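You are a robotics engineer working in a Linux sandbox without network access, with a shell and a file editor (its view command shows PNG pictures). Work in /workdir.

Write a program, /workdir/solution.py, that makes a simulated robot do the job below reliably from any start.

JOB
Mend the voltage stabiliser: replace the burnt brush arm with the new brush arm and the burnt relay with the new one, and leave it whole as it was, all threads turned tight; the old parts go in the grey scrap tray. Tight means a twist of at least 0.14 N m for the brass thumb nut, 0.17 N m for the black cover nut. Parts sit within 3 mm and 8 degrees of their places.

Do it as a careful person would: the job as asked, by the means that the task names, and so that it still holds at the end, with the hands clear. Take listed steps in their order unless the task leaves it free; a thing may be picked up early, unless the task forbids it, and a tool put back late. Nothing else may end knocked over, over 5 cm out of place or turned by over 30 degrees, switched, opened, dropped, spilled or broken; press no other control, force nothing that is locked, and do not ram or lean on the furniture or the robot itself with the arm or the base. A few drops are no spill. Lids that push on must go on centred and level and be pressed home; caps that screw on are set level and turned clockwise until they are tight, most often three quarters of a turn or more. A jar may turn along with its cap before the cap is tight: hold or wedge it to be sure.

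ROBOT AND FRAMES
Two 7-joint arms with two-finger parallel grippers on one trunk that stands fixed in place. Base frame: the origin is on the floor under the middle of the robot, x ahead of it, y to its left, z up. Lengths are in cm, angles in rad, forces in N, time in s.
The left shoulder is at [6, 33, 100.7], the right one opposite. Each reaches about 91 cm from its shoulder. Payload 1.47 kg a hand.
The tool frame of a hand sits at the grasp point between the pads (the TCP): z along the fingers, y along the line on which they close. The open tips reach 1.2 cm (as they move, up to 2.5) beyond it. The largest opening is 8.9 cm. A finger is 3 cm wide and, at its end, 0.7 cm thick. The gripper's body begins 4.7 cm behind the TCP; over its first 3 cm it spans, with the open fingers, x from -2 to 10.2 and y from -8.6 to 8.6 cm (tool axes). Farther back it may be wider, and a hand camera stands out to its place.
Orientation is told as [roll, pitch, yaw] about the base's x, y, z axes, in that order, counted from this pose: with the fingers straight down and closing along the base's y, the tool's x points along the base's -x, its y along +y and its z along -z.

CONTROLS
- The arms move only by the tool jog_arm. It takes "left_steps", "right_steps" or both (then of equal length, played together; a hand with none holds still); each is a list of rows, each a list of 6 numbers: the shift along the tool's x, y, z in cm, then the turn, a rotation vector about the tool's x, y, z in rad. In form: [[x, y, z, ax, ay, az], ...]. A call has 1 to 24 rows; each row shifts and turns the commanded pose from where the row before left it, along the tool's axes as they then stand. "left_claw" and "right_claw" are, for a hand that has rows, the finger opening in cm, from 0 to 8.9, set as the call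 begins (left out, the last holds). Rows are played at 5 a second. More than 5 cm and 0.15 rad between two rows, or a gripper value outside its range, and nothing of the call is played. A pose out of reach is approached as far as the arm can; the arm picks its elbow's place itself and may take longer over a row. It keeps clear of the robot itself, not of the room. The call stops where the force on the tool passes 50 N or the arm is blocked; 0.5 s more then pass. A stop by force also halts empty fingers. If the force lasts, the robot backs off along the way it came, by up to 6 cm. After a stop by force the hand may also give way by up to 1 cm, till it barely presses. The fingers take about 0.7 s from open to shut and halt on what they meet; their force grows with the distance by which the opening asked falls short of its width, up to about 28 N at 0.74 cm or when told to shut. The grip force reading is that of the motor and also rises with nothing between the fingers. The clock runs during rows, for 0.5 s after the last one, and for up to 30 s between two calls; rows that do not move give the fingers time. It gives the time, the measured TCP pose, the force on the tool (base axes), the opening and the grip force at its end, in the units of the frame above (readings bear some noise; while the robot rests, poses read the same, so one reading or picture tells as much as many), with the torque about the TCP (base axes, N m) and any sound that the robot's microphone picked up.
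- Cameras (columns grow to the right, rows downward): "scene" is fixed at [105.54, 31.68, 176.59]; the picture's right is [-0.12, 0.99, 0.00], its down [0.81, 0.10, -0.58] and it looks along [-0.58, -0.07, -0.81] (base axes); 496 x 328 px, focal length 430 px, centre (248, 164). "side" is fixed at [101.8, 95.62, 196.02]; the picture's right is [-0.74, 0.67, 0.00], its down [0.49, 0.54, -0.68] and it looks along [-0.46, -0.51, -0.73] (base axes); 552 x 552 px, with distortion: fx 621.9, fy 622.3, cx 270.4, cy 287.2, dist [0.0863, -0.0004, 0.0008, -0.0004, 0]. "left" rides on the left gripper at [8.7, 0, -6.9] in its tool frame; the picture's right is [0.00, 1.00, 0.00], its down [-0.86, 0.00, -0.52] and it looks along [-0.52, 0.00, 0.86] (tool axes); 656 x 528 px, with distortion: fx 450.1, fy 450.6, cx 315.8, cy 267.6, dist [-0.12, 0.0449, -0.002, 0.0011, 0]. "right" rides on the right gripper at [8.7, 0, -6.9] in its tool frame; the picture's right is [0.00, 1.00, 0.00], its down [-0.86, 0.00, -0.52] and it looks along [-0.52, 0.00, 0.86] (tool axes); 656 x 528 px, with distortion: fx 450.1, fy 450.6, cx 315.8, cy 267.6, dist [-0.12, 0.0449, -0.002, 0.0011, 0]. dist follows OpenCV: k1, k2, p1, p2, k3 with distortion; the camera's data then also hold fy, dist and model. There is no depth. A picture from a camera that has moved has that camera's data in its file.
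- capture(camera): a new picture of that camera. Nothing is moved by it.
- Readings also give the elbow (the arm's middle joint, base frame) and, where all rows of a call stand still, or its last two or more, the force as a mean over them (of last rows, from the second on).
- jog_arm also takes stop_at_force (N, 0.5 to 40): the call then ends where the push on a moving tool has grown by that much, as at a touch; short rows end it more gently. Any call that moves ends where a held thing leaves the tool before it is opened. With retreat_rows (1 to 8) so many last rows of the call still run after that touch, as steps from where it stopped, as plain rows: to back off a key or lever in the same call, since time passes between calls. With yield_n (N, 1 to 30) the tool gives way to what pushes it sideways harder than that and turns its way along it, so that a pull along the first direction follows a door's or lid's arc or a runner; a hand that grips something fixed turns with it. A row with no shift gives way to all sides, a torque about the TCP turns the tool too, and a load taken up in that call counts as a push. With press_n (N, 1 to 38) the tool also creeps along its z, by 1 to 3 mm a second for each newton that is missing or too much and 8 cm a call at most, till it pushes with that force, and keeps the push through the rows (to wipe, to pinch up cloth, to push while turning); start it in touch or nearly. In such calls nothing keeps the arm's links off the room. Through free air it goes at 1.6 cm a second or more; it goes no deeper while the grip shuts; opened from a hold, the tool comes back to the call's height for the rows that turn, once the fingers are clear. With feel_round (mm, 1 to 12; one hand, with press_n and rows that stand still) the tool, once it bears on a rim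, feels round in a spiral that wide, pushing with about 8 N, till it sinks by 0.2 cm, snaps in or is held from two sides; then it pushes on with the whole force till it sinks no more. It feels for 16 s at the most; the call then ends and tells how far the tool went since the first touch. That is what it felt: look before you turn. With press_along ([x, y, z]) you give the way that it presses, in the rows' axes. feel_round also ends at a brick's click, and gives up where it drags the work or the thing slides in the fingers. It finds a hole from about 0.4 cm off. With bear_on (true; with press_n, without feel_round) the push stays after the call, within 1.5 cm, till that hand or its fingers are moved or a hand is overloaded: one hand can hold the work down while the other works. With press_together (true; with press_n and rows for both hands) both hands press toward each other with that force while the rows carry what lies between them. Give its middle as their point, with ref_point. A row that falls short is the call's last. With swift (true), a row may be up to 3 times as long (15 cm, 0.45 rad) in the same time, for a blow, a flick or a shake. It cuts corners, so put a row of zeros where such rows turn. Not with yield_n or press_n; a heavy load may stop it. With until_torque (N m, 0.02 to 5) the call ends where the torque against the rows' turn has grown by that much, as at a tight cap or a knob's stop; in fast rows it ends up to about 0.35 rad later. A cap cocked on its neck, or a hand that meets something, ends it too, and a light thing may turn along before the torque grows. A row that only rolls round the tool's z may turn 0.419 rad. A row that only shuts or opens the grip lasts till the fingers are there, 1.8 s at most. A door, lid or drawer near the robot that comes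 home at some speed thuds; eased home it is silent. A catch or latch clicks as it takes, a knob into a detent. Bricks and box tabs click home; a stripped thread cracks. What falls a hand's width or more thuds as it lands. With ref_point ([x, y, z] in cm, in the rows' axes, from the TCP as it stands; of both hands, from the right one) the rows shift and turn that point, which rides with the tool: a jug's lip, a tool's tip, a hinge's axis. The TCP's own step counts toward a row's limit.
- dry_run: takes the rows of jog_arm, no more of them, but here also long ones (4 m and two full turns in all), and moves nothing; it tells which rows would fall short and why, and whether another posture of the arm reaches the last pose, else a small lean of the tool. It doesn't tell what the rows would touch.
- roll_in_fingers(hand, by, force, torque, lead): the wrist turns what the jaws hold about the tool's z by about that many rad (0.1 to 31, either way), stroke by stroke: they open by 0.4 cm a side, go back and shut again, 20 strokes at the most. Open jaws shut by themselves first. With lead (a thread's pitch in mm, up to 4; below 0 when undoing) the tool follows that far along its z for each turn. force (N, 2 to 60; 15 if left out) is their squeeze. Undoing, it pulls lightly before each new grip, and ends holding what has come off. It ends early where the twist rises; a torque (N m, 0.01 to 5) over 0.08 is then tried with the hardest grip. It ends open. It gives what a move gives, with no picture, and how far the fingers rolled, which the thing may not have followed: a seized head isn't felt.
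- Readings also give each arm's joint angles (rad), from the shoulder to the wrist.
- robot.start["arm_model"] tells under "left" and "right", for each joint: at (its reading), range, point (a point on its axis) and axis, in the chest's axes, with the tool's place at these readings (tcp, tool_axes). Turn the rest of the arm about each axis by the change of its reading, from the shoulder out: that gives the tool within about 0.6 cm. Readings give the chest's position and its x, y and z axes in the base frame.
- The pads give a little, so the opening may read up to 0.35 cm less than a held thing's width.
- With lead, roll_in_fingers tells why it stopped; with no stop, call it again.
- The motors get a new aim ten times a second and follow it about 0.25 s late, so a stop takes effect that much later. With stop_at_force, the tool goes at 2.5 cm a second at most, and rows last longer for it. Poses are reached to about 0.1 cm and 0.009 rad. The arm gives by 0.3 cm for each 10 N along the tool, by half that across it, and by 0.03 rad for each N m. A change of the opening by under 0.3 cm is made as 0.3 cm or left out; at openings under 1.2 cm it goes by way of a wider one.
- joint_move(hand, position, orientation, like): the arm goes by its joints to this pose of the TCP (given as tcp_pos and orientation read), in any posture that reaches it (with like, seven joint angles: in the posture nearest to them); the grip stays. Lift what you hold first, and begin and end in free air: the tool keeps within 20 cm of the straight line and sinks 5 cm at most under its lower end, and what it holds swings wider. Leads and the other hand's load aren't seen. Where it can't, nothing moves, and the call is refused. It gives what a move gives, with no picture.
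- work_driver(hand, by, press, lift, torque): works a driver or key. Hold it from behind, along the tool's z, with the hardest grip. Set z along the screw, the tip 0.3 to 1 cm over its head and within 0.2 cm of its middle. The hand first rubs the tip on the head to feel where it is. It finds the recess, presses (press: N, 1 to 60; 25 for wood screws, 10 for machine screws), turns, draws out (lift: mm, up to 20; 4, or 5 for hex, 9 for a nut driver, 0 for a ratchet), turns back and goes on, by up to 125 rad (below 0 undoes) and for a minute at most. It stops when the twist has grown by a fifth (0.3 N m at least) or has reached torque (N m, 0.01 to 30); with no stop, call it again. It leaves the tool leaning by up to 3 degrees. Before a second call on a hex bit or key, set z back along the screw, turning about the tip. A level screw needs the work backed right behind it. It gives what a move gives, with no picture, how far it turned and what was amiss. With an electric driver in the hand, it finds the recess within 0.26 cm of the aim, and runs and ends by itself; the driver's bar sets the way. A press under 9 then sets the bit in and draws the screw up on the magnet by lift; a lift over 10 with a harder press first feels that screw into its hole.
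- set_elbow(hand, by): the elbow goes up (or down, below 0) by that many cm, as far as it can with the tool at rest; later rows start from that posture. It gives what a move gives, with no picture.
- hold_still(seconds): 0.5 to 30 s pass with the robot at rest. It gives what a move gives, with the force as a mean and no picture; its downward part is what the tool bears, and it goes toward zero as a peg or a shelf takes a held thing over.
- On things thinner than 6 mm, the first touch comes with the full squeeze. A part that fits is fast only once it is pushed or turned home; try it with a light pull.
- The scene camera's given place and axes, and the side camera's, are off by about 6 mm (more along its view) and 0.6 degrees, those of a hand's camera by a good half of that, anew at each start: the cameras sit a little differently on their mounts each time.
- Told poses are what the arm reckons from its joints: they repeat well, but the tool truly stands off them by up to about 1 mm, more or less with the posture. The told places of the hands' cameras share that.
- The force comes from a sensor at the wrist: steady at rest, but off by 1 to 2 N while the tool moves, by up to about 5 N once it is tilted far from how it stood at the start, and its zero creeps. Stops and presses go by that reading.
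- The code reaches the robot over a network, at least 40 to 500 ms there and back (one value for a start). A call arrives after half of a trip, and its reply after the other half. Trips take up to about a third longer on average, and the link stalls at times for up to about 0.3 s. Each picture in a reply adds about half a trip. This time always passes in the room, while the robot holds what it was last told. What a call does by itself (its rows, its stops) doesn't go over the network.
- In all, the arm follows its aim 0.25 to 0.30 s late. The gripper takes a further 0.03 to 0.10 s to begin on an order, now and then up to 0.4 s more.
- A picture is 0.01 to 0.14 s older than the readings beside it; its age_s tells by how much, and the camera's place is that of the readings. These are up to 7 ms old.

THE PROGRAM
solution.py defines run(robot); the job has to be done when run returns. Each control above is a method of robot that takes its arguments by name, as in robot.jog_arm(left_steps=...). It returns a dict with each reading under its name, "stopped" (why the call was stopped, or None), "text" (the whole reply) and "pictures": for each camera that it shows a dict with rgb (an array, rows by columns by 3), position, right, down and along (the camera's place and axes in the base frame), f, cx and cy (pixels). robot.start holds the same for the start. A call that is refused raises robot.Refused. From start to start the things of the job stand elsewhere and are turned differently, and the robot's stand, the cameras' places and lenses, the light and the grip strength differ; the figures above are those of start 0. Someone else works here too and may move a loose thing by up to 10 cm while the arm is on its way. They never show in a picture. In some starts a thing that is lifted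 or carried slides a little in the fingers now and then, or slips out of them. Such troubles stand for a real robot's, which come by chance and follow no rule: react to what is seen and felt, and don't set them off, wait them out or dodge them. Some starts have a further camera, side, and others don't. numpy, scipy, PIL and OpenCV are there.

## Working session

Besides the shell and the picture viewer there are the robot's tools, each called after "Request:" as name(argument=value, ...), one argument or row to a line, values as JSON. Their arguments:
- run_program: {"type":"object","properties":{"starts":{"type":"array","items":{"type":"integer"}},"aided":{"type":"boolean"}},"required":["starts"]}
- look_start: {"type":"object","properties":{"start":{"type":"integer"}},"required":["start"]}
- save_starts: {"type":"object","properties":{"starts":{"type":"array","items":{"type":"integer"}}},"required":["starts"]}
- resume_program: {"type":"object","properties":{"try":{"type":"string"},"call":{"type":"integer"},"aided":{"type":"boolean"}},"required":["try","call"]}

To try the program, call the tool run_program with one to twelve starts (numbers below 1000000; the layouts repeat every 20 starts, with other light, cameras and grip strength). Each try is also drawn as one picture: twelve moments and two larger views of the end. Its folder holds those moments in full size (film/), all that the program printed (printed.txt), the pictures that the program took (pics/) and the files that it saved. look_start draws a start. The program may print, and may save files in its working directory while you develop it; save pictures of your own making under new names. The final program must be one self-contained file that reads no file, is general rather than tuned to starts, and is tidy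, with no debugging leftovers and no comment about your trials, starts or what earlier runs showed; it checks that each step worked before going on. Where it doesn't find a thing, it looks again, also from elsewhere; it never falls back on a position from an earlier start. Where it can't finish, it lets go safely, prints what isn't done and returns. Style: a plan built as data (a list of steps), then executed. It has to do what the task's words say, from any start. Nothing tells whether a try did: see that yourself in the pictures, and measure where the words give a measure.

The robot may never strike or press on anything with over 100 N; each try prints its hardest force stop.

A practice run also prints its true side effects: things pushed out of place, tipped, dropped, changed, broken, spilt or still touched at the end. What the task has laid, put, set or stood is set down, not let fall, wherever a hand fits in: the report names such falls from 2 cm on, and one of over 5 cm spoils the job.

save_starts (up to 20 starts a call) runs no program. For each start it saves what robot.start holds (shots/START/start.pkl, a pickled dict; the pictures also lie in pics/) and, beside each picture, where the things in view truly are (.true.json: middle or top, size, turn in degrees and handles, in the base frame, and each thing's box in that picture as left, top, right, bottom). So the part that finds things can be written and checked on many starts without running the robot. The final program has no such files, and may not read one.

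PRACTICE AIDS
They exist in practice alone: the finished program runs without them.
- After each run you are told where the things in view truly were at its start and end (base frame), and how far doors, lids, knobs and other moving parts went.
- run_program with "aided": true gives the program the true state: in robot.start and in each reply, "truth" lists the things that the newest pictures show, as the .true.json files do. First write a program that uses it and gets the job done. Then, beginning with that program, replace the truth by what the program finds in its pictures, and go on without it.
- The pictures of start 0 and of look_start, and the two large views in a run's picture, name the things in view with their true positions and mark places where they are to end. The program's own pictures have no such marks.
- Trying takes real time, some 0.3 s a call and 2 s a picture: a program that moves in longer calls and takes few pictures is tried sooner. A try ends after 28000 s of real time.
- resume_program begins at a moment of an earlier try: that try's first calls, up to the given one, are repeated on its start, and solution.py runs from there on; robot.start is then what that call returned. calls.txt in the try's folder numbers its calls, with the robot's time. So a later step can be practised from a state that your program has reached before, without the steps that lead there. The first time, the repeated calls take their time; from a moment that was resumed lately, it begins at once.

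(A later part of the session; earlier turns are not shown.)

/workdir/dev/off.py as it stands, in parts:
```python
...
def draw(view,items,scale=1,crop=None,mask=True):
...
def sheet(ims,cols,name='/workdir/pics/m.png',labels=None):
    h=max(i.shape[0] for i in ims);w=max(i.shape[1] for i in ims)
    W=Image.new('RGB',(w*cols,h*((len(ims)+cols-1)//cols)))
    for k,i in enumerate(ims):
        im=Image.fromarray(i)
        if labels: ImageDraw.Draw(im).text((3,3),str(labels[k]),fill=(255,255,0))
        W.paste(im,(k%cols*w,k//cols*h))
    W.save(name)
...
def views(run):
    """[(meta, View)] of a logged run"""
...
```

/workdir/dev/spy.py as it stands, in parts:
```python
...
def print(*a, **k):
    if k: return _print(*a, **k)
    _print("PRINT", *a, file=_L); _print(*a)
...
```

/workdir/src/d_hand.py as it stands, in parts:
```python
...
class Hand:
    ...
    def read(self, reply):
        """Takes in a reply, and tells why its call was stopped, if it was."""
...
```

```bash
cd /workdir && cat dev/build.py dev/x7.py dev/x9.py dev/drops.py dev/lg.sh
```

```text
import sys,glob,base64,argparse
a=argparse.ArgumentParser(); a.add_argument('--final',action='store_true'); a.add_argument('--ck'); a.add_argument('--first',type=int); a.add_argument('--last',type=int); a.add_argument('--extra'); a.add_argument('-v',action='store_true')
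a=a.parse_args()
s=''.join(open(f).read() for f in sorted(glob.glob('/workdir/src/?_*.py')))
if not a.final:
    ck=''
    if a.ck:
        run,i=a.ck.split(':'); f=glob.glob(f'/workdir/runs/{run}*/ck{int(i):02d}_*.pkl')[0]; ck=base64.b64encode(open(f,'rb').read()).decode(); print(f)
    s+=f'\nCHECKPOINT={ck!r}\nFIRST={a.first}\nLAST={a.last}\nVERBOSE={a.v}\n'+open('/workdir/dev/spy.py').read()
    if a.extra: s+=open(a.extra).read()
compile(s,'solution.py','exec')
open('/workdir/solution.py','w').write(s)

# forced drops (practice only)
import zlib as _z
_D = dict(at=None, rng=None)
def _arm_drop(seconds): _D["wait"] = seconds; _D["at"] = None
_getattr = _Spy.__getattr__
def _ga(s, name):
    call = _getattr(s, name)
    if name != "jog_arm": return call
    def jog(**kw):
        job = _S["job"]
        if "left_steps" in kw and job and job.held and job.left.load and _D.get("wait") is not None and job.held not in job.fitted:
            if _D["at"] is None: _D["at"] = _S["t"] + _D["wait"]
            rows = kw["left_steps"]; k = int((_D["at"] - _S["t"]) * 5)
            if k < len(rows) + 4:
                _D["wait"] = None
                if k > 0: call(**{**kw, "left_steps": rows[:k]})
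                _log("FORCED DROP", job.held); _print("drop", job.held, _S["n"])
                call(left_steps=[STILL] * 2, left_claw=job.left.opening + 0.6)
                rep = call(left_steps=[STILL] * 2, left_claw=0.0); rep["stopped"] = "the held thing left the tool"
                return rep
        return call(**kw)
    return jog
_Spy.__getattr__ = _ga
def _rng(job):
    if _D["rng"] is None: _D["rng"] = np.random.default_rng(_z.crc32(np.array(job.robot.start["pictures"]["scene"]["position"]).tobytes()))
    return _D["rng"]

# whole job with forced drops at random moments of some carries
N_DROPS = 3
ONLY = None
_keep = Job.keep
_D["step"] = None; _D["plan"] = None
_hook0 = _hook
def _hook(job, index, step):
    _hook0(job, index, step); _D["step"] = index; _D["wait"] = None
    if _D["plan"] is None:
        rng = _rng(job); steps = ONLY or [4, 5, 6, 8, 9, 10, 11, 12, 13, 14, 15, 16]
        _D["plan"] = {int(k): float(rng.uniform(0.5, 9)) for k in rng.choice(steps, min(N_DROPS, len(steps)), replace=False)}
        _log("DROP PLAN", _D["plan"])
def _kp(self, name, grip):
    _keep(self, name, grip)
    if _D["step"] in _D["plan"]: _arm_drop(_D["plan"].pop(_D["step"]))
Job.keep = _kp
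import sys,glob,re,numpy as np
TN={'brass nut':'brass thumb nut','burnt arm':'burnt brush arm','new arm':'new brush arm','burnt relay':'burnt relay','new relay':'new relay','first cover nut':'black cover nut','second cover nut':'black cover nut','cover':'red steel cover'}
for f in sorted(glob.glob(f'/workdir/runs/{sys.argv[1]}*/log.txt')):
    L=open(f).read().split('\n'); box=None; n=0
    for i,l in enumerate(L):
        if l.startswith('  #'): n=int(l.split()[0][1:])
        if 'TRUE voltage stabiliser' in l: box=list(map(float,l.split()[-5:]))
        if l.startswith('FORCED DROP'):
            name=l[12:]; t=None; tr=[]; m=[]
            for k in L[i+3:]:
                if 'TRUE '+TN[name] in k and t is None: t=list(map(float,k.split()[-5:]))
                if k.startswith('TROUBLE') and 'slipped' not in k: tr.append(' '.join(k.split('@')[0].split()[-4:]))
                if k.startswith(('CASE END','FORCED','STEP')): break
            s='not seen'
            if t:
                a=np.radians(box[3]); d=np.array(t[:2])-box[:2]; x,y=d@[np.cos(a),np.sin(a)],d@[-np.sin(a),np.cos(a)]
                s=f"({x:5.1f},{y:5.1f},{t[2]-76:4.1f}) yaw{(t[3]-box[3]+180)%360-180:5.0f} tilt{t[4]:4.0f}"
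            print(f[-11:-8],n,f'{name:11}',s,'OK' if k.endswith('OK') or k.startswith('STEP') else 'FAIL',tr[:1])
#!/bin/sh
# lg.sh RUN FROM TO : compact log between call numbers
awk -v a=$2 -v b=$3 '/^  #[0-9]+ /{n=substr($1,2)+0} n>=a&&n<=b' /workdir/runs/$1*/log.txt | grep -v "capture" | sed 's/ q3,7=[-0-9.]*,/ q/; s/steps=//; s/stop_at_force/saf/; s/stopped in row [0-9]* ([a-z]* hand)://; s/; the commanded pose is now the measured one//; s/the force on the tool.*//; s/-> l /> /; s/  */ /g; s/ mount .*//; s/0,0,0,0,0,0.0/0/; s/,0,0,-\?0.0\]/]/' | cut -c1-${4:-200}
```

```bash
cd /workdir && cp -r src old/src_042 && cat dev/x7.py dev/x9.py > /tmp/x.py && python dev/build.py --extra /tmp/x.py && wc -l solution.py
```

```text
2323 solution.py
```

Request:
run_program(
  starts=[310,314,316,320,324,328,331,333],
  aided=true,
)

```text
start 310: the program ran to its end; ended at 355 s after 187 calls; force stops 0; side effects: none; picture: runs/042_start310/film.png
truly, at the start (base frame, cm): voltage stabiliser middle [56.3, 23.2, 81.1], turned -112.0 degrees; new brush arm middle [60.7, 1.6, 77.6], turned -87.0 degrees; red steel cover middle [56.3, 23.2, 82.4], turned -112.0 degrees; new relay middle [66.7, 2.1, 78.9], turned -87.0 degrees; black cover nut middle [57.3, 15.2, 85.8], turned -112.0 degrees; black cover nut middle [55.2, 31.2, 85.8], turned -112.0 degrees; scrap top [59.9, -15.3, 76.4], turned -74.0 degrees; green spares tray middle [63.7, 2.0, 76.8], turned -87.0 degrees; grey scrap tray middle [59.9, -15.3, 77.4], turned -74.0 degrees
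truly, at the end (base frame, cm): 
truly, parts that move: nipper handle turns from 0 (shut) to 30 (open) degrees: 29.8 at the start, 29.8 to 29.8 on the way, 29.8 at the end
drop first cover nut 101
T#103 the part slipped from the fingers
Trying again, because the part slipped from the fingers.
T#127 the fingers did not close on the first cover nut
Trying again, because the fingers did not close on the first cover nut.
T#141 the fingers did not close on the first cover nut
Trying again, because the fingers did not close on the first cover nut.
T#157 the fingers did not close on the first cover nut
Trying again, because the fingers did not close on the first cover nut.
T#171 the fingers did not close on the first cover nut
Trying again, because the fingers did not close on the first cover nut.
T#183 the fingers did not close on the first cover nut
GAVE UP 4 ('take_off', 'first cover nut') the fingers did not close on the first cover nut
calls 187 time 354.4

start 314: the program ran to its end; ended at 1381 s after 801 calls; force stops 0; side effects: none; picture: runs/042_start314/film.png
truly, at the start (base frame, cm): voltage stabiliser middle [55.0, 25.0, 81.1], turned -78.0 degrees; new brush arm middle [48.9, -4.1, 77.6], turned -97.0 degrees; red steel cover middle [55.0, 25.0, 82.4], turned -78.0 degrees; new relay middle [54.9, -4.7, 78.9], turned -97.0 degrees; black cover nut middle [60.4, 19.0, 85.8], turned -78.0 degrees; black cover nut middle [49.6, 31.0, 85.8], turned -78.0 degrees; scrap top [49.3, -24.0, 76.4], turned -128.0 degrees; green spares tray middle [51.9, -4.3, 76.8], turned -97.0 degrees
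truly, at the end (base frame, cm): voltage stabiliser middle [55.0, 25.0, 81.1], turned -78.0 degrees; new brush arm middle [55.2, 26.1, 81.8], turned -78.0 degrees; red steel cover middle [55.0, 25.0, 82.4], turned -78.0 degrees; new relay middle [55.3, 20.1, 80.5], turned -78.0 degrees; black cover nut middle [60.4, 19.0, 85.8], turned 73.0 degrees; black cover nut middle [49.6, 31.0, 85.8], turned -29.0 degrees; burnt brush arm middle [50.5, -22.3, 77.0], turned -52.0 degrees; burnt relay middle [46.6, -24.2, 78.4], turned -142.0 degrees; scrap top [49.3, -24.0, 76.4], turned -128.0 degrees
truly, parts that move: iron temperature wheel turns from -125 (shut) to 125 (open) degrees: 25 at the start, 25 to 25 on the way, 25 at the end; nipper handle turns from 0 (shut) to 30 (open) degrees: 29.8 at the start, 29.8 to 29.8 on the way, 29.8 at the end; tweezer leaf turns from 0 (shut) to 3 (open) degrees: 3.2 at the start, 3.2 to 3.2 on the way, 3.2 at the end
drop brass nut 266
T#268 the part slipped from the fingers
Trying again, because the part slipped from the fingers.
drop brass nut 367
T#369 the part slipped from the fingers
Trying again, because the part slipped from the fingers.
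drop second cover nut 702
T#704 the part slipped from the fingers
Trying again, because the part slipped from the fingers.
calls 801 time 1380.6

start 316: the program ran to its end; ended at 1573 s after 811 calls; force stops 0; side effects: none; picture: runs/042_start316/film.png
truly, at the start (base frame, cm): voltage stabiliser middle [56.5, 20.0, 81.1], turned -113.0 degrees; new brush arm middle [58.2, 1.1, 77.6], turned -103.0 degrees; red steel cover middle [56.5, 20.0, 82.4], turned -113.0 degrees; new relay middle [64.0, -0.2, 78.9], turned -103.0 degrees; black cover nut middle [57.4, 12.0, 85.8], turned -113.0 degrees; black cover nut middle [55.6, 28.0, 85.8], turned -113.0 degrees; scrap top [50.6, -17.4, 76.4], turned -97.0 degrees; grey scrap tray middle [50.6, -17.4, 77.4], turned -97.0 degrees; green spares tray middle [61.1, 0.5, 76.8], turned -103.0 degrees; white solvent dish middle [74.0, -24.0, 77.7], turned -90.0 degrees; steel parts dish middle [82.0, -13.0, 77.0], turned -90.0 degrees; soldering iron cord middle [77.1, 33.5, 76.7]
truly, at the end (base frame, cm): voltage stabiliser middle [56.4, 20.0, 81.1], turned -114.0 degrees; new brush arm middle [57.2, 20.8, 81.8], turned -114.0 degrees; red steel cover middle [56.4, 19.9, 82.4], turned -114.0 degrees; new relay middle [53.8, 15.9, 80.5], turned -114.0 degrees; black cover nut middle [57.3, 12.0, 85.8], turned -153.0 degrees; black cover nut middle [55.5, 28.0, 85.8], turned -130.0 degrees; burnt brush arm middle [50.5, -19.4, 77.0], turned 131.0 degrees; burnt relay middle [52.1, -15.6, 78.4], turned -138.0 degrees; scrap top [50.6, -17.4, 76.4], turned -97.0 degrees
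truly, parts that move: iron temperature wheel turns from -125 (shut) to 125 (open) degrees: 25 at the start, 25 to 25 on the way, 25 at the end; nipper handle turns from 0 (shut) to 30 (open) degrees: 29.8 at the start, 29.8 to 29.8 on the way, 29.8 at the end
drop second cover nut 174
T#176 the part slipped from the fingers
Trying again, because the part slipped from the fingers.
T#291 the part slipped from the fingers
Trying again, because the part slipped from the fingers.
drop burnt arm 342
T#344 the part slipped from the fingers
Trying again, because the part slipped from the fingers.
drop new arm 399
T#401 the part slipped from the fingers
Trying again, because the part slipped from the fingers.
calls 811 time 1572.7

start 320: the program ran to its end; ended at 1422 s after 794 calls; force stops 0; side effects: none; picture: runs/042_start320/film.png
truly, at the start (base frame, cm): voltage stabiliser middle [60.1, 28.0, 81.1], turned -65.0 degrees; new brush arm middle [63.4, 2.1, 77.6], turned -81.0 degrees; red steel cover middle [60.1, 28.0, 82.4], turned -65.0 degrees; new relay middle [69.3, 3.2, 78.9], turned -81.0 degrees; black cover nut middle [66.7, 23.3, 85.8], turned -65.0 degrees; black cover nut middle [53.5, 32.6, 85.8], turned -65.0 degrees; scrap top [64.7, -14.5, 76.4], turned -77.0 degrees
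truly, at the end (base frame, cm): voltage stabiliser middle [60.1, 28.0, 81.1], turned -65.0 degrees; new brush arm middle [60.0, 29.1, 81.8], turned -65.0 degrees; red steel cover middle [60.1, 28.0, 82.4], turned -65.0 degrees; new relay middle [61.4, 23.3, 80.6], turned -65.0 degrees; black cover nut middle [66.7, 23.3, 85.8], turned -158.0 degrees; black cover nut middle [53.5, 32.6, 85.8], turned -15.0 degrees; burnt brush arm middle [65.9, -15.3, 77.0], turned -39.0 degrees; burnt relay middle [63.0, -12.5, 78.2], turned -39.0 degrees; scrap top [64.7, -14.5, 76.4], turned -77.0 degrees
truly, parts that move: nipper handle turns from 0 (shut) to 30 (open) degrees: 29.8 at the start, 29.8 to 29.8 on the way, 29.8 at the end
drop cover 200
T#202 the part slipped from the fingers
Trying again, because the part slipped from the fingers.
drop brass nut 300
T#302 the part slipped from the fingers
Trying again, because the part slipped from the fingers.
drop burnt relay 505
T#507 the part slipped from the fingers
Trying again, because the part slipped from the fingers.
calls 794 time 1421.5

start 324: the program ran to its end; ended at 1811 s after 870 calls; force stops 0; side effects: vs nut1 on the floor; picture: runs/042_start324/film.png
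truly, at the start (base frame, cm): voltage stabiliser middle [68.2, 7.5, 81.1], turned -88.0 degrees; new brush arm middle [67.3, -13.1, 77.6], turned -72.0 degrees; red steel cover middle [68.2, 7.5, 82.4], turned -88.0 degrees; new relay middle [73.0, -11.1, 78.9], turned -72.0 degrees; black cover nut middle [72.5, 0.7, 85.8], turned -88.0 degrees; black cover nut middle [63.9, 14.3, 85.8], turned -88.0 degrees; scrap top [65.5, -28.4, 76.4], turned -89.0 degrees
truly, at the end (base frame, cm): voltage stabiliser middle [63.6, 9.8, 81.1], turned -88.0 degrees; new brush arm middle [64.0, 10.9, 81.8], turned -88.0 degrees; red steel cover middle [63.7, 9.8, 82.4], turned -88.0 degrees; new relay middle [62.9, 5.0, 80.6], turned -88.0 degrees; black cover nut middle [53.0, 3.9, 76.8], turned 94.0 degrees; black cover nut middle [46.9, -8.9, 0.8], turned 126.0 degrees; burnt brush arm middle [65.1, -30.1, 77.0], turned -46.0 degrees; burnt relay middle [66.4, -26.3, 77.4], turned 44.0 degrees; scrap top [65.5, -28.4, 76.4], turned -89.0 degrees
truly, parts that move: nipper handle turns from 0 (shut) to 30 (open) degrees: 29.8 at the start, 29.8 to 29.8 on the way, 29.8 at the end; tweezer leaf turns from 0 (shut) to 3 (open) degrees: 3.2 at the start, 3.2 to 3.2 on the way, 3.2 at the end
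T#350 the brass nut is no longer where it was
Trying again, because the brass nut is no longer where it was.
drop burnt relay 476
T#478 the part slipped from the fingers
Trying again, because the part slipped from the fingers.
drop new relay 532
T#534 the part slipped from the fingers
Trying again, because the part slipped from the fingers.
drop first cover nut 642
T#644 the part slipped from the fingers
Trying again, because the part slipped from the fingers.
T#747 the first cover nut is not to be seen
Trying again, because the first cover nut is not to be seen.
T#818 the fingers did not close on the first cover nut
Trying again, because the fingers did not close on the first cover nut.
T#833 the fingers did not close on the first cover nut
Trying again, because the fingers did not close on the first cover nut.
T#848 the fingers did not close on the first cover nut
Trying again, because the fingers did not close on the first cover nut.
T#866 the fingers did not close on the first cover nut
GAVE UP 15 ('screw_on', 'first cover nut') the fingers did not close on the first cover nut
calls 870 time 1811.0

start 328: the program ran to its end; ended at 783 s after 410 calls; force stops 0; side effects: none; picture: runs/042_start328/film.png
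truly, at the start (base frame, cm): voltage stabiliser middle [44.4, 3.6, 81.1], turned -51.0 degrees; new brush arm middle [52.5, -14.9, 77.6], turned -96.0 degrees; red steel cover middle [44.4, 3.6, 82.4], turned -51.0 degrees; new relay middle [58.5, -15.5, 78.9], turned -96.0 degrees; black cover nut middle [51.9, 0.6, 85.8], turned -51.0 degrees; black cover nut middle [36.9, 6.5, 85.8], turned -51.0 degrees; scrap top [48.0, -32.7, 76.4], turned -111.0 degrees; green spares tray middle [55.5, -15.1, 76.8], turned -96.0 degrees; grey scrap tray middle [48.0, -32.7, 77.4], turned -111.0 degrees
truly, at the end (base frame, cm): voltage stabiliser middle [44.4, 3.6, 81.1], turned -51.0 degrees; new brush arm middle [44.1, 4.6, 81.8], turned -51.0 degrees; red steel cover middle [47.1, 31.9, 81.6], turned -80.0 degrees; new relay middle [58.5, -15.5, 78.9], turned -96.0 degrees; brass thumb nut middle [49.5, 5.0, 77.8], turned 125.0 degrees; black cover nut middle [39.0, -13.1, 76.8], turned -125.0 degrees; black cover nut middle [55.0, 14.9, 76.8], turned 25.0 degrees; burnt brush arm middle [48.4, -31.8, 77.0], turned -57.0 degrees; burnt relay middle [46.8, -0.7, 80.6], turned -51.0 degrees; scrap top [48.0, -32.7, 76.4], turned -111.0 degrees; grey scrap tray middle [48.0, -32.7, 77.4], turned -111.0 degrees
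truly, parts that move: iron temperature wheel turns from -125 (shut) to 125 (open) degrees: 25 at the start, 25 to 25 on the way, 25 at the end; tweezer leaf turns from 0 (shut) to 3 (open) degrees: 3.2 at the start, 3.2 to 3.2 on the way, 3.2 at the end; nipper handle turns from 0 (shut) to 30 (open) degrees: 29.8 at the start, 29.8 to 29.8 on the way, 29.8 at the end
drop brass nut 339
T#341 the part slipped from the fingers
Trying again, because the part slipped from the fingers.
T#372 there is no way to grip the brass nut
Trying again, because there is no way to grip the brass nut.
T#382 there is no way to grip the brass nut
Trying again, because there is no way to grip the brass nut.
T#390 there is no way to grip the brass nut
Trying again, because there is no way to grip the brass nut.
T#398 there is no way to grip the brass nut
Trying again, because there is no way to grip the brass nut.
T#406 there is no way to grip the brass nut
GAVE UP 11 ('screw_on', 'brass nut') there is no way to grip the brass nut
calls 410 time 782.4

start 331: the program ran to its end; ended at 1601 s after 759 calls; force stops 0; side effects: vs relay old was dropped, not set down; picture: runs/042_start331/film.png
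truly, at the start (base frame, cm): voltage stabiliser middle [41.2, 17.3, 81.1], turned -72.0 degrees; new brush arm middle [52.3, -1.2, 77.6], turned -85.0 degrees; red steel cover middle [41.2, 17.3, 82.4], turned -72.0 degrees; new relay middle [58.2, -0.5, 78.9], turned -85.0 degrees; black cover nut middle [47.2, 11.8, 85.8], turned -72.0 degrees; black cover nut middle [35.3, 22.7, 85.8], turned -72.0 degrees; scrap top [49.1, -18.0, 76.4], turned -109.0 degrees; green spares tray middle [55.3, -0.8, 76.8], turned -85.0 degrees; grey scrap tray middle [49.1, -18.0, 77.4], turned -109.0 degrees
truly, at the end (base frame, cm): voltage stabiliser middle [41.2, 17.3, 81.1], turned -72.0 degrees; new brush arm middle [41.3, 18.4, 81.8], turned -72.0 degrees; red steel cover middle [46.0, 46.1, 81.6], turned -72.0 degrees; new relay middle [58.2, -0.5, 78.9], turned -85.0 degrees; brass thumb nut middle [40.8, 19.9, 83.3], turned -47.0 degrees; black cover nut middle [40.0, -2.9, 76.8], turned -24.0 degrees; black cover nut middle [54.1, 27.1, 76.8], turned -138.0 degrees; burnt brush arm middle [48.4, -20.0, 77.0], turned -50.0 degrees; burnt relay middle [37.0, 46.8, 77.4], turned -101.0 degrees; scrap top [49.1, -18.0, 76.4], turned -109.0 degrees
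truly, parts that move: iron temperature wheel turns from -125 (shut) to 125 (open) degrees: 25 at the start, 25 to 25 on the way, 25 at the end; nipper handle turns from 0 (shut) to 30 (open) degrees: 29.8 at the start, 29.8 to 29.8 on the way, 29.8 at the end; tweezer leaf turns from 0 (shut) to 3 (open) degrees: 3.2 at the start, 3.2 to 3.2 on the way, 3.2 at the end
drop first cover nut 104
T#106 the part slipped from the fingers
Trying again, because the part slipped from the fingers.
drop burnt relay 457
T#459 the part slipped from the fingers
Trying again, because the part slipped from the fingers.
T#543 the burnt relay is not to be seen
Trying again, because the burnt relay is not to be seen.
T#633 the burnt relay is not to be seen
Trying again, because the burnt relay is not to be seen.
T#716 the burnt relay is not to be seen
Trying again, because the burnt relay is not to be seen.
T#751 there is no way to grip the burnt relay
Trying again, because there is no way to grip the burnt relay.
T#755 there is no way to grip the burnt relay
GAVE UP 12 ('scrap', 'burnt relay') there is no way to grip the burnt relay
calls 759 time 1600.8

start 333: the program ran to its end; ended at 1465 s after 795 calls; force stops 0; side effects: none; picture: runs/042_start333/film.png
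truly, at the start (base frame, cm): voltage stabiliser middle [52.9, 17.6, 81.1], turned -66.0 degrees; new brush arm middle [43.4, -1.2, 77.6], turned -96.0 degrees; red steel cover middle [52.9, 17.6, 82.4], turned -66.0 degrees; new relay middle [49.4, -1.7, 78.9], turned -96.0 degrees; black cover nut middle [59.5, 12.9, 85.8], turned -66.0 degrees; black cover nut middle [46.4, 22.3, 85.8], turned -66.0 degrees; scrap top [52.5, -17.2, 76.4], turned -68.0 degrees; green spares tray middle [46.4, -1.4, 76.8], turned -96.0 degrees; grey scrap tray middle [52.5, -17.2, 77.4], turned -68.0 degrees
truly, at the end (base frame, cm): voltage stabiliser middle [52.8, 17.5, 81.1], turned -66.0 degrees; new brush arm middle [52.8, 18.7, 81.8], turned -66.0 degrees; red steel cover middle [52.8, 17.6, 82.4], turned -65.0 degrees; new relay middle [54.1, 12.8, 80.6], turned -65.0 degrees; black cover nut middle [59.4, 12.8, 85.8], turned -89.0 degrees; black cover nut middle [46.3, 22.3, 85.8], turned -43.0 degrees; burnt brush arm middle [54.0, -18.1, 77.0], turned -47.0 degrees; burnt relay middle [50.4, -14.8, 78.4], turned -137.0 degrees; scrap top [52.5, -17.2, 76.4], turned -68.0 degrees
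truly, parts that move: iron temperature wheel turns from -125 (shut) to 125 (open) degrees: 25 at the start, 25 to 25 on the way, 25 at the end; nipper handle turns from 0 (shut) to 30 (open) degrees: 29.8 at the start, 29.8 to 29.8 on the way, 29.8 at the end; tweezer leaf turns from 0 (shut) to 3 (open) degrees: 3.2 at the start, 3.2 to 3.2 on the way, 3.2 at the end
drop second cover nut 173
T#175 the part slipped from the fingers
Trying again, because the part slipped from the fingers.
drop cover 222
T#224 the part slipped from the fingers
Trying again, because the part slipped from the fingers.
drop cover 577
T#579 the part slipped from the fingers
Trying again, because the part slipped from the fingers.
T#591 the cover does not go over its stud
Trying again, because the cover does not go over its stud.
calls 795 time 1464.7
```

```bash
cd /workdir && python dev/drops.py 042; ls runs/042_start310 | head -30; ls runs/042_start310/pics | tail -40 | tr '\n' ' '; sh dev/lg.sh 042_start310 100 130 220
```

```text
310 101 first cover nut not seen FAIL ['the first cover nut']
314 266 brass nut   ( 15.3, -5.5, 0.7) yaw  -28 tilt   0 OK []
314 367 brass nut   ( 15.2, -5.4, 0.7) yaw  -29 tilt   0 OK []
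314 702 second cover nut (  7.0,  4.0,10.3) yaw  -51 tilt   0 OK []
316 174 second cover nut (  7.0,  4.0,10.3) yaw  133 tilt   0 OK []
316 342 burnt arm   ( -1.0,  0.3, 5.8) yaw    0 tilt   1 OK []
316 399 new arm     ( 16.9,  8.9, 1.6) yaw   10 tilt   0 OK []
320 200 cover       (  0.1, -0.0, 6.4) yaw    0 tilt   0 OK []
320 300 brass nut   ( 10.9,-14.0, 0.7) yaw  -51 tilt   0 OK []
320 505 burnt relay (  5.0,  0.1, 4.6) yaw  -34 tilt  90 OK []
324 476 burnt relay (-10.7,  1.3, 1.0) yaw -145 tilt  90 OK []
324 532 new relay   ( 13.0,  3.8, 2.0) yaw    6 tilt   0 OK []
324 642 first cover nut ( 18.2,-17.3,-75.2) yaw -146 tilt   0 FAIL ['not to be seen']
328 339 brass nut   (  2.1,  4.8, 1.8) yaw  176 tilt  90 FAIL ['grip the brass nut']
331 104 first cover nut ( -4.3, 14.9, 0.8) yaw  -77 tilt   0 OK []
331 457 burnt relay (-29.4,  5.1, 1.4) yaw  -29 tilt  90 FAIL ['not to be seen']
333 173 second cover nut (-10.6,  9.6, 0.8) yaw   42 tilt   0 OK []
333 222 cover       (-14.1,  3.2, 9.2) yaw  -15 tilt  31 OK []
333 577 cover       (  0.1, -0.0,15.7) yaw    1 tilt   0 OK ['go over its stud']
calls.txt
ck00_0.pkl
ck01_12.pkl
ck02_33.pkl
ck03_39.pkl
ck04_41.pkl
film
film.png
log.txt
pics
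printed.txt
solution.py
views.pkl
053_left.json 053_left.png 058_left.json 058_left.png 062_left.json 062_left.png 125_left.json 125_left.png 136_left.json 136_left.png 138_left.json 138_left.png 142_left.json 142_left.png 144_left.json 144_left.png 146_left.json 146_left.png 148_left.json 148_left.png 152_left.json 152_left.png 161_left.json 161_left.png 165_left.json 165_left.png 177_left.json 177_left.png 179_left.json 179_left.png 183_left.json 183_left.png 194_left.json 194_left.png 198_left.json 198_left.png 209_left.json 209_left.png 213_left.json 213_left.png  #100 t207.8 lift_out>feel 4:[-0.01,0,-1.6] saf=12 > p[55.08,31.26,90.47] F[0.4,0.0,-0.2] Tz-0.02 w2.37 q2.545 
 #101 t208.8 descend>travel 1:[-0.55,0.64,-0.1,0,0,0.14] > p[55.92,31.43,90.6] F[0.7,-0.1,0.3] Tz-0.01 w2.37 q2.402 
FORCED DROP first cover nut
 #102 t210.1 descend>travel 2:[0] claw=2.97 > p[55.92,31.44,90.58] F[0.48,-0.03,0.05] Tz-0.01 w2.96 q2.402 heard: thud
 #103 t211.7 descend>travel 2:[0] claw=0.0 > p[55.92,31.44,90.58] F[0.46,-0.01,0.09] Tz-0.01 w0.0 q2.402 
TROUBLE the part slipped from the fingers @ descend>travel>arrive>follow>jog>read
PRINT Trying again, because the part slipped from the fingers.
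 #104 t213.0 recover 3:[0] > p[55.92,31.44,90.58] F[0.48,-0.03,0.07] Tz-0.01 w0.0 q2.402 
 #105 t214.4 recover>claw 1:[0] claw=3.44 > p[55.92,31.44,90.58] F[0.46,-0.02,0.06] Tz-0.01 w3.4 q2.402 
 #106 t216.6 recover>feel 7:[-0.01,0,-3.0] saf=15 > p[55.88,31.43,93.58] F[0.6,0.1,0.1] Tz-0.02 w3.4 q2.409 
 #107 t220.3 look_at>travel 15:[0,0.05,-5.34,0,0,1.93] claw=7.0 > p[55.85,31.52,98.84] F[0.5,0.1,0.3] Tz-0.01 w6.99 q0.487 
 #109 t224.6 look_at>travel 16:[0.14,0.06,-0.06,0,0,2.0] claw=7.0 > p[56.08,31.37,98.85] F[0.3,0.0,0.3] Tz-0.01 w6.99 q-1.499 
 #111 t230.5 look_at>travel 24:[-0.07,0.01,-0.07,0,0,-3.31] claw=7.0 > p[55.99,31.35,98.91] F[0.5,0.1,0.4] Tz-0.02 w6.99 q1.806 
 #112 t232.4 look_at>travel 6:[0.01,-0.02,-0.01,0,0,-0.69] claw=7.0 > p[55.94,31.37,98.9] F[0.6,-0.1,0.3] Tz-0.02 w6.99 q2.496 
 match cover n5 (56.28,23.21,75.94 y67.7 t0.0) -> (56.30,23.17,75.94 y67.8 t0.0) mid[56.3, 23.17, 86.84] g0.96
 match first cover nut n20 (55.64,22.16,87.74 y0.0 t0.0) -> (56.49,26.02,88.09 y67.5 t94.3) mid[57.22, 25.71, 88.03] g0.45
 match first cover nut n7 (56.49,26.02,88.09 y67.5 t94.3) -> (56.49,26.02,88.09 y67.6 t94.3) mid[57.22, 25.72, 88.03] g0.43
 match first cover nut n7 (57.96,25.41,87.97 y67.5 t85.7) -> (58.21,25.32,87.99 y68.3 t85.9) mid[57.47, 25.61, 88.05] g0.41
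 #114 t235.7 look_at>travel 4:[-4.78,-3.42,-1.17,0.01,0,0.11] claw=7.0 > p[57.43,25.65,100.09] F[0.4,0.1,0.3] Tz-0.02 w6.99 q2.494 
 #116 t240.0 look_at>travel 16:[-0.01,-0.06,0.03,0,0,2.01] claw=7.0 > p[57.44,25.65,100.1] F[0.4,-0.2,0.3] Tz-0.01 w6.99 q0.497 
 #118 t244.3 look_at>travel 16:[-0.02,0.01,0.04,0,0,1.99] claw=7.0 > p[57.42,25.67,100.06] F[0.4,-0.2,0.3] Tz-0.02 w6.99 q-1.484 
 match first cover nut n7 (58.21,25.32,87.99 y68.3 t85.9) -> (58.17,25.21,87.67 y68.0 t79.3) mid[57.45, 25.51, 87.82] g0.41
 match first cover nut n7 (56.73,25.91,88.11 y68.3 t94.1) -> (56.54,26.04,88.35 y67.9 t96.6) mid[57.28, 25.75, 88.26] g0.38
 match first cover nut n20 (57.07,25.61,87.25 y0.0 t0.0) -> (56.46,26.10,87.67 y67.9 t97.8) mid[57.19, 25.79, 87.56] g0.46
 match first cover nut n7 (56.46,26.10,87.67 y67.9 t97.8) -> (56.44,26.08,87.71 y68.6 t105.9) mid[57.15, 25.8, 87.5] g0.42
 match first cover nut n7 (57.93,25.49,87.46 y67.9 t82.2) -> (58.19,25.39,87.42 y67.8 t79.2) mid[57.47, 25.69, 87.57] g0.44
 #120 t250.8 descend>travel 22:[1.07,0.32,6.14,0.02,-0.13,-2.82] claw=2.7 > p[58.36,25.25,93.71] F[0.9,0.1,0.6] Tz0.0 w2.74 q1.314 
 #121 t251.9 descend>feel 2:[0.01,0.08,0.61] saf=7 > p[58.36,25.28,93.17] F[0.9,0.0,0.4] Tz0.0 w2.74 q1.314 
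 match first cover nut n5 (58.19,25.39,87.42 y-112.5 t79.2) -> (58.14,25.00,87.42 y-114.2 t79.2) mid[57.42, 25.32, 87.57] g0.59
 #123 t253.4 reach>move 2:[-0.31,0.1,0,0,0.01,0.03] > p[58.32,24.92,93.18] F[0.9,0.2,0.6] Tz0.0 w2.74 q1.29 
 #124 t255.6 reach>feel 7:[0.02,0,2.7] saf=6 > p[57.8,25.1,90.49] F[0.9,0.0,0.7] Tz0.0 w2.74 q1.29 
 #125 t256.5 reach>settle 1:[0.07,0.04,-0.04] > p[57.88,25.21,90.51] F[0.8,0.1,0.8] Tz0.0 w2.74 q1.288 
 #126 t257.7 shut_on>claw 1:[0] claw=0.0 > p[57.93,25.19,90.51] F[0.96,0.08,0.73] Tz0.0 w0.0 q1.288 
 #127 t259.0 shut_on>claw 1:[0] claw=2.7 > p[57.93,25.19,90.5] F[0.78,0.2,0.77] Tz0.0 w2.66 q1.288 
TROUBLE the fingers did not close on the first cover nut @ run>attempt>take_off>fetch>take>shut_on
PRINT Trying again, because the fingers did not close on the first cover nut.
 #128 t260.4 recover 3:[0] > p[57.93,25.18,90.51] F[0.83,0.18,0.62] Tz0.0 w2.66 q1.288 
 #129 t262.5 recover>feel 7:[0,-0.56,-2.95] saf=15 > p[57.91,25.19,93.51] F[1.0,0.3,0.5] Tz0.0 w2.66 q1.29 
 #130 t263.9 look_at>travel 3:[-0.06,-1.28,-4.93,-0.19,0,0.0] claw=7.0 > p[57.35,25.37,98.54] F[0.3,-0.2,0.1] Tz-0.02 w7.03 q1.274 
```

```bash
cd /workdir && cat dev/spy.py; cat dev/mont.py; cat dev/off.py; cat dev/s2.py
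```

```text
# ================= development wrapper
import pickle as _pk, base64 as _b64, sys as _sys, types as _types, time as _time, traceback as _tb
np.set_printoptions(precision=2, suppress=True, linewidth=200)
_mod = _types.ModuleType("solmod"); _sys.modules["solmod"] = _mod
for _c in (Pose, Linkage, Hand, Bench, Job, Samples, Grip, Shape, Relief):
    _c.__module__ = "solmod"; _c.__qualname__ = _c.__name__; setattr(_mod, _c.__name__, _c)
_L = open("log.txt", "w", buffering=1)
_S = dict(n=0, t=0, truth={}, job=None, views=[], cpu=_time.process_time())
def _sp(p): return "None" if p is None else f"({p.p[0]:.2f},{p.p[1]:.2f},{p.p[2]:.2f} y{np.degrees(p.yaw):.1f} t{np.degrees(p.tilt):.1f})"
def _log(*a): _print(*a, file=_L)
class _Spy:
    def __init__(s, robot): s.r = robot; s.start = robot.start; s.Refused = robot.Refused
    def __getattr__(s, name):
        f = getattr(s.r, name)
        def call(**kw):
            cpu = _time.process_time() - _S["cpu"]
            if cpu > 1.5: _log(f"     cpu {cpu:.1f}")
            try: rep = f(**kw)
            except s.r.Refused as e:
                _log(f"  #{_S['n']} {name} REFUSED {e}"); raise
            _S["n"] += 1; _S["t"] = rep.get("time", _S["t"])
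            h = kw.get("hand") or ("right" if "right_steps" in kw else "left")
            a = {k.replace(h + "_", ""): (f"{len(v)}:{np.round(np.sum(v, 0), 2).tolist()}".replace(" ", "").replace("0.0,", "0,").replace("-0,", "0,") if k.endswith("steps") else np.round(v, 2).tolist() if isinstance(v, (list, float)) else v) for k, v in kw.items() if k not in ("like", "orientation", "position", "hand")}
            out = ""
            if h + "_tcp_pos" in rep:
                g = lambda k: str(rep.get(h + "_" + k)).replace(" ", "")
                out = f"{h[0]} p{g('tcp_pos')} F{g('mean force') if h + '_mean force' in rep else g('contact_force')} Tz{rep[h + '_wrist_torque'][2]} w{g('width')} q3,7={rep[h + '_joint angles'][2]},{rep[h + '_joint angles'][6]}"
            extra = " | ".join(l for l in rep.get("text", "").split("\n") if l and not l.startswith(("left_", "right_", "chest", "time", "left joints", "right joints"))) if name != "capture" else ""
            who = [fr.name for fr in _tb.extract_stack()[-7:-1] if fr.name not in ("_run_code", "_run_module_as_main", "_pr", "jog", "follow", "arrive", "call", "<listcomp>", "run", "attempt", "<module>")][-2:]
            _log(f"  #{_S['n']} t{_S['t']} {'>'.join(who)} {name if name != 'jog_arm' else ''} {' '.join(f'{k}={v}' for k, v in a.items())} -> {out} {'STOP' if rep.get('stopped') else ''} {extra[:260]}")
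            if name == "capture":
                pic = rep["pictures"][kw["camera"]]; job = _S["job"]
                hand = getattr(job, kw["camera"], None)
                _S["views"].append(dict(n=_S["n"], cam=kw["camera"], pic={k: v for k, v in pic.items() if k != "rgb"}, opening=hand and hand.opening, gain=hand and hand.gain, mount=hand and hand.mount.copy(),
                    lens=hand and (LENS.p, LENS.R), at={k: (p.p, p.R) for k, p in job.at.items()}, held=job.held, grasp=job.grasp and (job.grasp.p, job.grasp.R), truth=rep.get("truth"), level=job.level, fitted=set(job.fitted)))
                for t in rep.get("truth") or []:
                    if "centre" in t and t["name"].split()[-1] in ("nut", "arm", "relay", "cover", "stabiliser", "tray"):
                        key = t["name"]; val = (*t["centre"], t["yaw"], t["tilt"]); old = _S["truth"].setdefault(key, [])
                        if val not in old[-3:]: old.append(val); _log("       TRUE", key, *val)
            _S["cpu"] = _time.process_time()
            return rep
        return call
_match = match
def match(views, shape, starts, *a, **k):
    pose, grade = _match(views, shape, starts, *a, **k)
    name = [n for n, s in SHAPES.items() if s is shape]
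    _log(f"     match {name[0] if name else '?'} n{len(starts)} {_sp(starts[0]) if starts else ''} -> {_sp(pose)} mid{(pose @ shape.middle).round(2).tolist() if pose else ''} g{grade:.2f}")
    return pose, grade
_check = Job.check_grasp
def _cg(self, view):
    old, seen = self.grasp, self.outline; now = seen and self.held_outline(view, seen); m = SHAPES[self.held].middle
    _check(self, view)
    _log("     GRASP", self.held, seen and (seen @ m - old @ m).round(2), now and (now @ m - seen @ m).round(2), now and np.degrees(rotvec(now.R @ seen.R.T)[1]).round(1), "CHANGED" if self.grasp is not old else "")
Job.check_grasp = _cg
_proud = Job.proud
def _pr(self, name):
    v = _proud(self, name); _log("     PROUD", name, round(v, 2)); return v
Job.proud = _pr
_print = print
def print(*a, **k):
    if k: return _print(*a, **k)
    _print("PRINT", *a, file=_L); _print(*a)
def _hook(job, index, step):
    _S["job"] = job
    _log(f"STEP {index} {step} call {_S['n']} t{_S['t']} level {job.level:.2f} mount {np.round(job.left.mount, 4).tolist()}")
    r = job.robot
    job.robot = job.left.robot = job.right.robot = None
    open(f"ck{index:02d}_{_S['n']}.pkl", "wb").write(_pk.dumps((index, _S["n"], job)))
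    job.robot = job.left.robot = job.right.robot = r
    _pk.dump(_S["views"], open("views.pkl", "wb"))
def _init(self, *a):
    Exception.__init__(self, *a)
    _log("TROUBLE", *a, "@", ">".join(fr.name for fr in _tb.extract_stack()[-7:-1])); _print(f"T#{_S['n']}", *a)
Trouble.__init__ = _init
def run(robot):
    spy = _Spy(robot); first = 0; step = ('extra',)
    if CHECKPOINT:
        first, _S["n"], job = _pk.loads(_b64.b64decode(CHECKPOINT))
        job.robot = job.left.robot = job.right.robot = spy
        for o, d in ((job, dict(outline=None, doubts=0, hand=job.left)), (job.left, dict(aim=None, rest=np.zeros(3))), (job.right, dict(aim=None, rest=np.zeros(3)))): o.__dict__.update({**d, **o.__dict__})
        first = FIRST if FIRST is not None else first
    else:
        job = Job(spy)
    try:
        _S['job'] = job
        if 'before' in globals(): before(job)
        for index, step in list(enumerate(PLAN))[first:LAST]:
            _hook(job, index, step)
            trouble = attempt(job, *step)
            if trouble:
                print("GAVE UP", index, step, trouble); attempt(job, "recover"); attempt(job, "withdraw"); break
        else:
            _hook(job, len(PLAN) if LAST is None else LAST, "end")
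            if "extra" in globals(): extra(job)
    except Exception as e:
        _log(_tb.format_exc()); _print("FAILED", step, repr(e)[:200])
    _pk.dump(_S["views"], open("views.pkl", "wb"))
    spy.hold_still(seconds=0.5)
    _print("calls", _S["n"], "time", _S["t"])
import sys
from PIL import Image, ImageDraw
out=sys.argv[1]; cols=int(sys.argv[2]); fs=sys.argv[3:]
ims=[Image.open(f).convert('RGB') for f in fs]
w=max(i.width for i in ims);h=max(i.height for i in ims)
W=Image.new('RGB',(w*cols,h*((len(ims)+cols-1)//cols)))
for k,(i,f) in enumerate(zip(ims,fs)):
    ImageDraw.Draw(i).text((3,3),f.split('/')[-1],fill=(255,255,0))
    W.paste(i,((k%cols)*w,(k//cols)*h))
W.save(out)
import pickle,time,glob,sys,json
for f in sorted(glob.glob('/workdir/src/?_*.py')): exec(compile(open(f).read(),f,'exec'))
from PIL import Image,ImageDraw
np.set_printoptions(precision=3,suppress=True,linewidth=160)
def load(run): return pickle.load(open(f'/workdir/runs/{run}/shots.pkl','rb'))
import types
def gain_of(d,cam):
    j=json.load(open(f'{d}/pics/000_{cam}.json')); rgb=np.array(Image.open(f'{d}/pics/000_{cam}.png').convert('RGB'))
    v=View({**j,'rgb':rgb}); cam_in_tool=Pose([8.7,0,-6.9],np.array([[0,1,0],[-.857,0,-.516],[-.516,0,.857]]).T); tool=v.told@cam_in_tool.inverse()
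    return finger_gain(v.hide_fingers(tool,8.89))
def mkview(s,mount=None,run='007_start0'):
    h=s['cam']; st=s['state']
    if h not in('left','right'): return room_view(s['pic'])
    v=View(s['pic'],mount,gain_of('/workdir/runs/'+run,h))
    return v.hide_fingers(Pose(st[h+'_tcp_pos'],Rotation.from_euler('xyz',st[h+'_orientation']).as_matrix()@DOWN),st[h+'_width'])
def tru(shots,name):
    for s in shots:
        for t in s['truth'] or []:
            if t['name']==name: return t
def draw(view,items,scale=1,crop=None,mask=True):
    im=np.clip(view.rgb,0,255).astype(np.uint8).copy()
    if mask: im[view.clear==0]=im[view.clear==0]//2+np.array([0,0,60],np.uint8)
    x0,y0=0,0
    if crop is not None:
        if np.isscalar(crop):
            o,p=items[0]; c=view.project(p@o.points.mean(0)); x0,y0=int(np.clip(c[0]-crop/2,0,max(0,im.shape[1]-crop))),int(np.clip(c[1]-crop/2,0,max(0,im.shape[0]-crop))); crop=(x0,y0,x0+crop,y0+crop)
        x0,y0=crop[:2]; im=im[crop[1]:crop[3],crop[0]:crop[2]]
    im=cv2.resize(im,None,fx=scale,fy=scale,interpolation=cv2.INTER_CUBIC if scale>=1 else cv2.INTER_AREA)
    for o,p in items:
        if p is None: continue
        px=view.project(p@o.points)[o.shown(view,p)]
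        for x,y in (px-[x0,y0]+0.5)*scale-0.5: cv2.circle(im,(int(round(x)),int(round(y))),1 if scale>1.5 else 0,(0,255,255),-1)
    return im
def sheet(ims,cols,name='/workdir/pics/m.png',labels=None):
    h=max(i.shape[0] for i in ims);w=max(i.shape[1] for i in ims)
    W=Image.new('RGB',(w*cols,h*((len(ims)+cols-1)//cols)))
    for k,i in enumerate(ims):
        im=Image.fromarray(i)
        if labels: ImageDraw.Draw(im).text((3,3),str(labels[k]),fill=(255,255,0))
        W.paste(im,(k%cols*w,k//cols*h))
    W.save(name)
def sp(p): return 'None' if p is None else f"({p.p[0]:.2f},{p.p[1]:.2f},{p.p[2]:.2f} y{np.degrees(p.yaw):.1f} t{np.degrees(p.tilt):.1f})"
def views(run):
    """[(meta, View)] of a logged run"""
    d=glob.glob(f'/workdir/runs/{run}')[0]; M=pickle.load(open(d+'/views.pkl','rb')); out=[]
    J=[(f,json.load(open(f))) for f in sorted(glob.glob(d+'/pics/*.json'),key=lambda f:int(f.split('/')[-1].split('_')[0])) if 'true' not in f and '/000_' not in f]
    k=0; G={}
    for m in M:
        while not (J[k][0].endswith(m['cam']+'.json') and np.allclose(J[k][1]['position'],m['pic']['position'],atol=0.006)): k+=1
        rgb=np.array(Image.open(J[k][0][:-4]+'png').convert('RGB')); k+=1
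        if m['lens']:
            v=View({**m['pic'],'rgb':rgb},m['mount'],(m['gain'] if 'gain' in m else gain_of(d,m['cam']))); v.hide_fingers(v.told@LENS.inverse(),m['opening'])
        else: v=room_view({**m['pic'],'rgb':rgb})
        m['at']={k_:Pose(*p) for k_,p in m['at'].items()}; m['grasp']=m['grasp'] and Pose(*m['grasp'])
        v.m=m; out.append(v)
    return out
def parts(view,marks,pose):
    px=view.project(pose@marks.points); c=view.sees(px)&marks.shown(view,pose); v=view.materials(marks.cue,px)
    return {k:(round(float(v[(marks.cue==k)&c].mean()),2) if ((marks.cue==k)&c).any() else None,int(((marks.cue==k)&c).sum())) for k in sorted(set(marks.cue))}
def chroma(c):
    t=c.sum()+40; return f"[{t-40:3.0f} w{(c[0]-c[1])/t:+.3f} y{(c[1]-c[2])/t:+.3f}]"

def fitgeom(views,make,g,pose,free=(0,1,5),reaches=(6,4,3,2,2),calibrate=False,fixed=()):
    from scipy.optimize import least_squares
    keys=[k for k in g if k not in fixed]; free=list(free); g=dict(g)
    for reach in reaches:
        o=make(**g); tr=[trace(v,o,pose,reach) for v in views]; n=len(o.points)
        def un(x):
            gg={**g,**{k:g[k]+d for k,d in zip(keys,x)}}
            st=np.zeros(6); st[free]=x[len(keys):len(keys)+len(free)]
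            return gg,pose.nudged(st)
        def res(x):
            gg,p=un(x); pts=make(**gg).points
            if len(pts)!=n: pts=o.points
            return np.concatenate([w*np.sum(nn*(v.project(p@pts[i],v.told.nudged(v.mount+(x[-6:] if calibrate else 0)))-f),1) for v,(i,f,nn,w) in zip(views,tr)]+[x*0.5])
        r=least_squares(res,np.zeros(len(keys)+len(free)+6*calibrate),loss='cauchy',f_scale=max(.4,reach/6),diff_step=None)
        g,pose=un(r.x)
        if calibrate: views[0].mount+=r.x[-6:]
    return {k:round(float(v),3) for k,v in g.items()},pose,np.median(np.abs(r.fun))
NAMES={'voltage stabiliser':'chassis','new brush arm':'new arm','red steel cover':'cover','new relay':'new relay','brass thumb nut':'brass nut','black cover nut':'first cover nut','burnt brush arm':'burnt arm','burnt relay':'burnt relay','green spares tray':'spares tray','grey scrap tray':'scrap tray'}
def truths(v):
    out=[]
    for t in v.m['truth'] or []:
        if t['name'] in NAMES and 'centre' in t and t['tilt']<3:
            n=NAMES[t['name']]; c=true_centre(n); R=rot_z(np.radians(t['yaw']))
            out.append((n,Pose(np.array(t['centre'])-R@c,R)))
    return out
def hidden(v):
    if v.m['held']: v.hide(v.tool@v.m['grasp']@SHAPES[v.m['held']].points)
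    return v
def ortho(v,frame,z,xr,yr,s=28):
    xs,ys=np.arange(xr[0],xr[1],1/s),np.arange(yr[1],yr[0],-1/s)
    P=np.dstack([*np.meshgrid(xs,ys),np.full((len(ys),len(xs)),z)])
    px=v.project(frame@P).astype(np.float32)
    im=np.clip(cv2.remap(v.rgb,px,None,cv2.INTER_CUBIC)*1.15,0,255).astype(np.uint8)
    for x in range(int(np.ceil(xr[0])),int(xr[1])+1):
        for y in range(int(np.ceil(yr[0])),int(yr[1])+1):
            cv2.circle(im,(int((x-xr[0])*s),int((yr[1]-y)*s)),2 if x%5==0 and y%5==0 else 1,(255,0,255) if x==0 or y==0 else (0,255,255),-1)
    return im
def true_centre(n):
    P=SHAPES[n].points; return (P.min(0)+P.max(0))/2
# the scrap check, replayed on the views that run 041 took for it
exec(open('/workdir/dev/off.py').read())
ims=[];labs=[]
for d in sorted(glob.glob('/workdir/runs/04[1-9]*/views.pkl')):
    run=d.split('/')[-2]; L=open(d[:-9]+'log.txt').read().split('\n')
    N=[int(l.split()[0][1:]) for l in L if 'capture' in l and l.startswith('  #')]
    V={v.m['n']:v for v in views(run)}; prev=None
    for n in N:
        v=V.get(n)
        if v is None: continue
        if prev is not None and (prev.m['held'] or '').startswith('burnt') and not v.m['held'] and v.tool.away(v.m['at']['scrap tray'])<16:
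            name=prev.m['held']; shape=SHAPES[name]
            if name=='burnt relay':
                sh=SHAPES['burnt arm']; v.hide(v.m['at']['burnt arm']@(sh.middle+1.15*(sh.solids[0]-sh.middle)))
            t=[t for t in v.m['truth'] or [] if t['name']==name.replace(' arm',' brush arm')]
            t0=time.time(); floor=v.m['at']['scrap tray']@lattice(5,0.4,(1.0,1.4,2.4))
            pose,grade=hunt([v],shape,blobs([v],shape,floor,4))
            err=(pose@shape.middle-t[0]['centre']).round(1) if t and pose else -1
            print(run,n,name,'g%.2f'%grade,err,'%.1fs'%(time.time()-t0),flush=True)
            if name=='burnt relay':
                ims.append(draw(v,[(shape.edges,pose or v.m['at'][name])],1,240)); labs.append(f'{run[4:]} {grade:.2f}')
                w=View.__new__(View); w.__dict__=dict(v.__dict__); w.rgb=np.dstack([255*v.cue('brown')]*3)
                ims.append(draw(w,[(shape.edges,pose or v.m['at'][name])],1,240)); labs.append('')
        prev=v
sheet(ims,6,labels=labs)
```

```bash
cd /workdir && cat > dev/v1.py <<'E'
# show the views of a logged run between two call numbers
exec(open('/workdir/dev/off.py').read())
V=[v for v in views(sys.argv[1]) if int(sys.argv[2])<=v.m['n']<=int(sys.argv[3])]
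s=float(sys.argv[4]) if len(sys.argv)>4 else 0.6
sheet([draw(v,[],s,mask=False) for v in V],3,labels=[v.m['n'] for v in V])
for v in V: print(v.m['n'],[(t['name'],t.get('centre'),t.get('yaw'),t.get('tilt')) for t in v.m['truth'] or [] if len(sys.argv)>5 and sys.argv[5] in t['name']])
E
python dev/v1.py 042_start310 108 119 0.7 nut
```

```text
108 []
110 []
113 []
115 []
117 []
119 []
```

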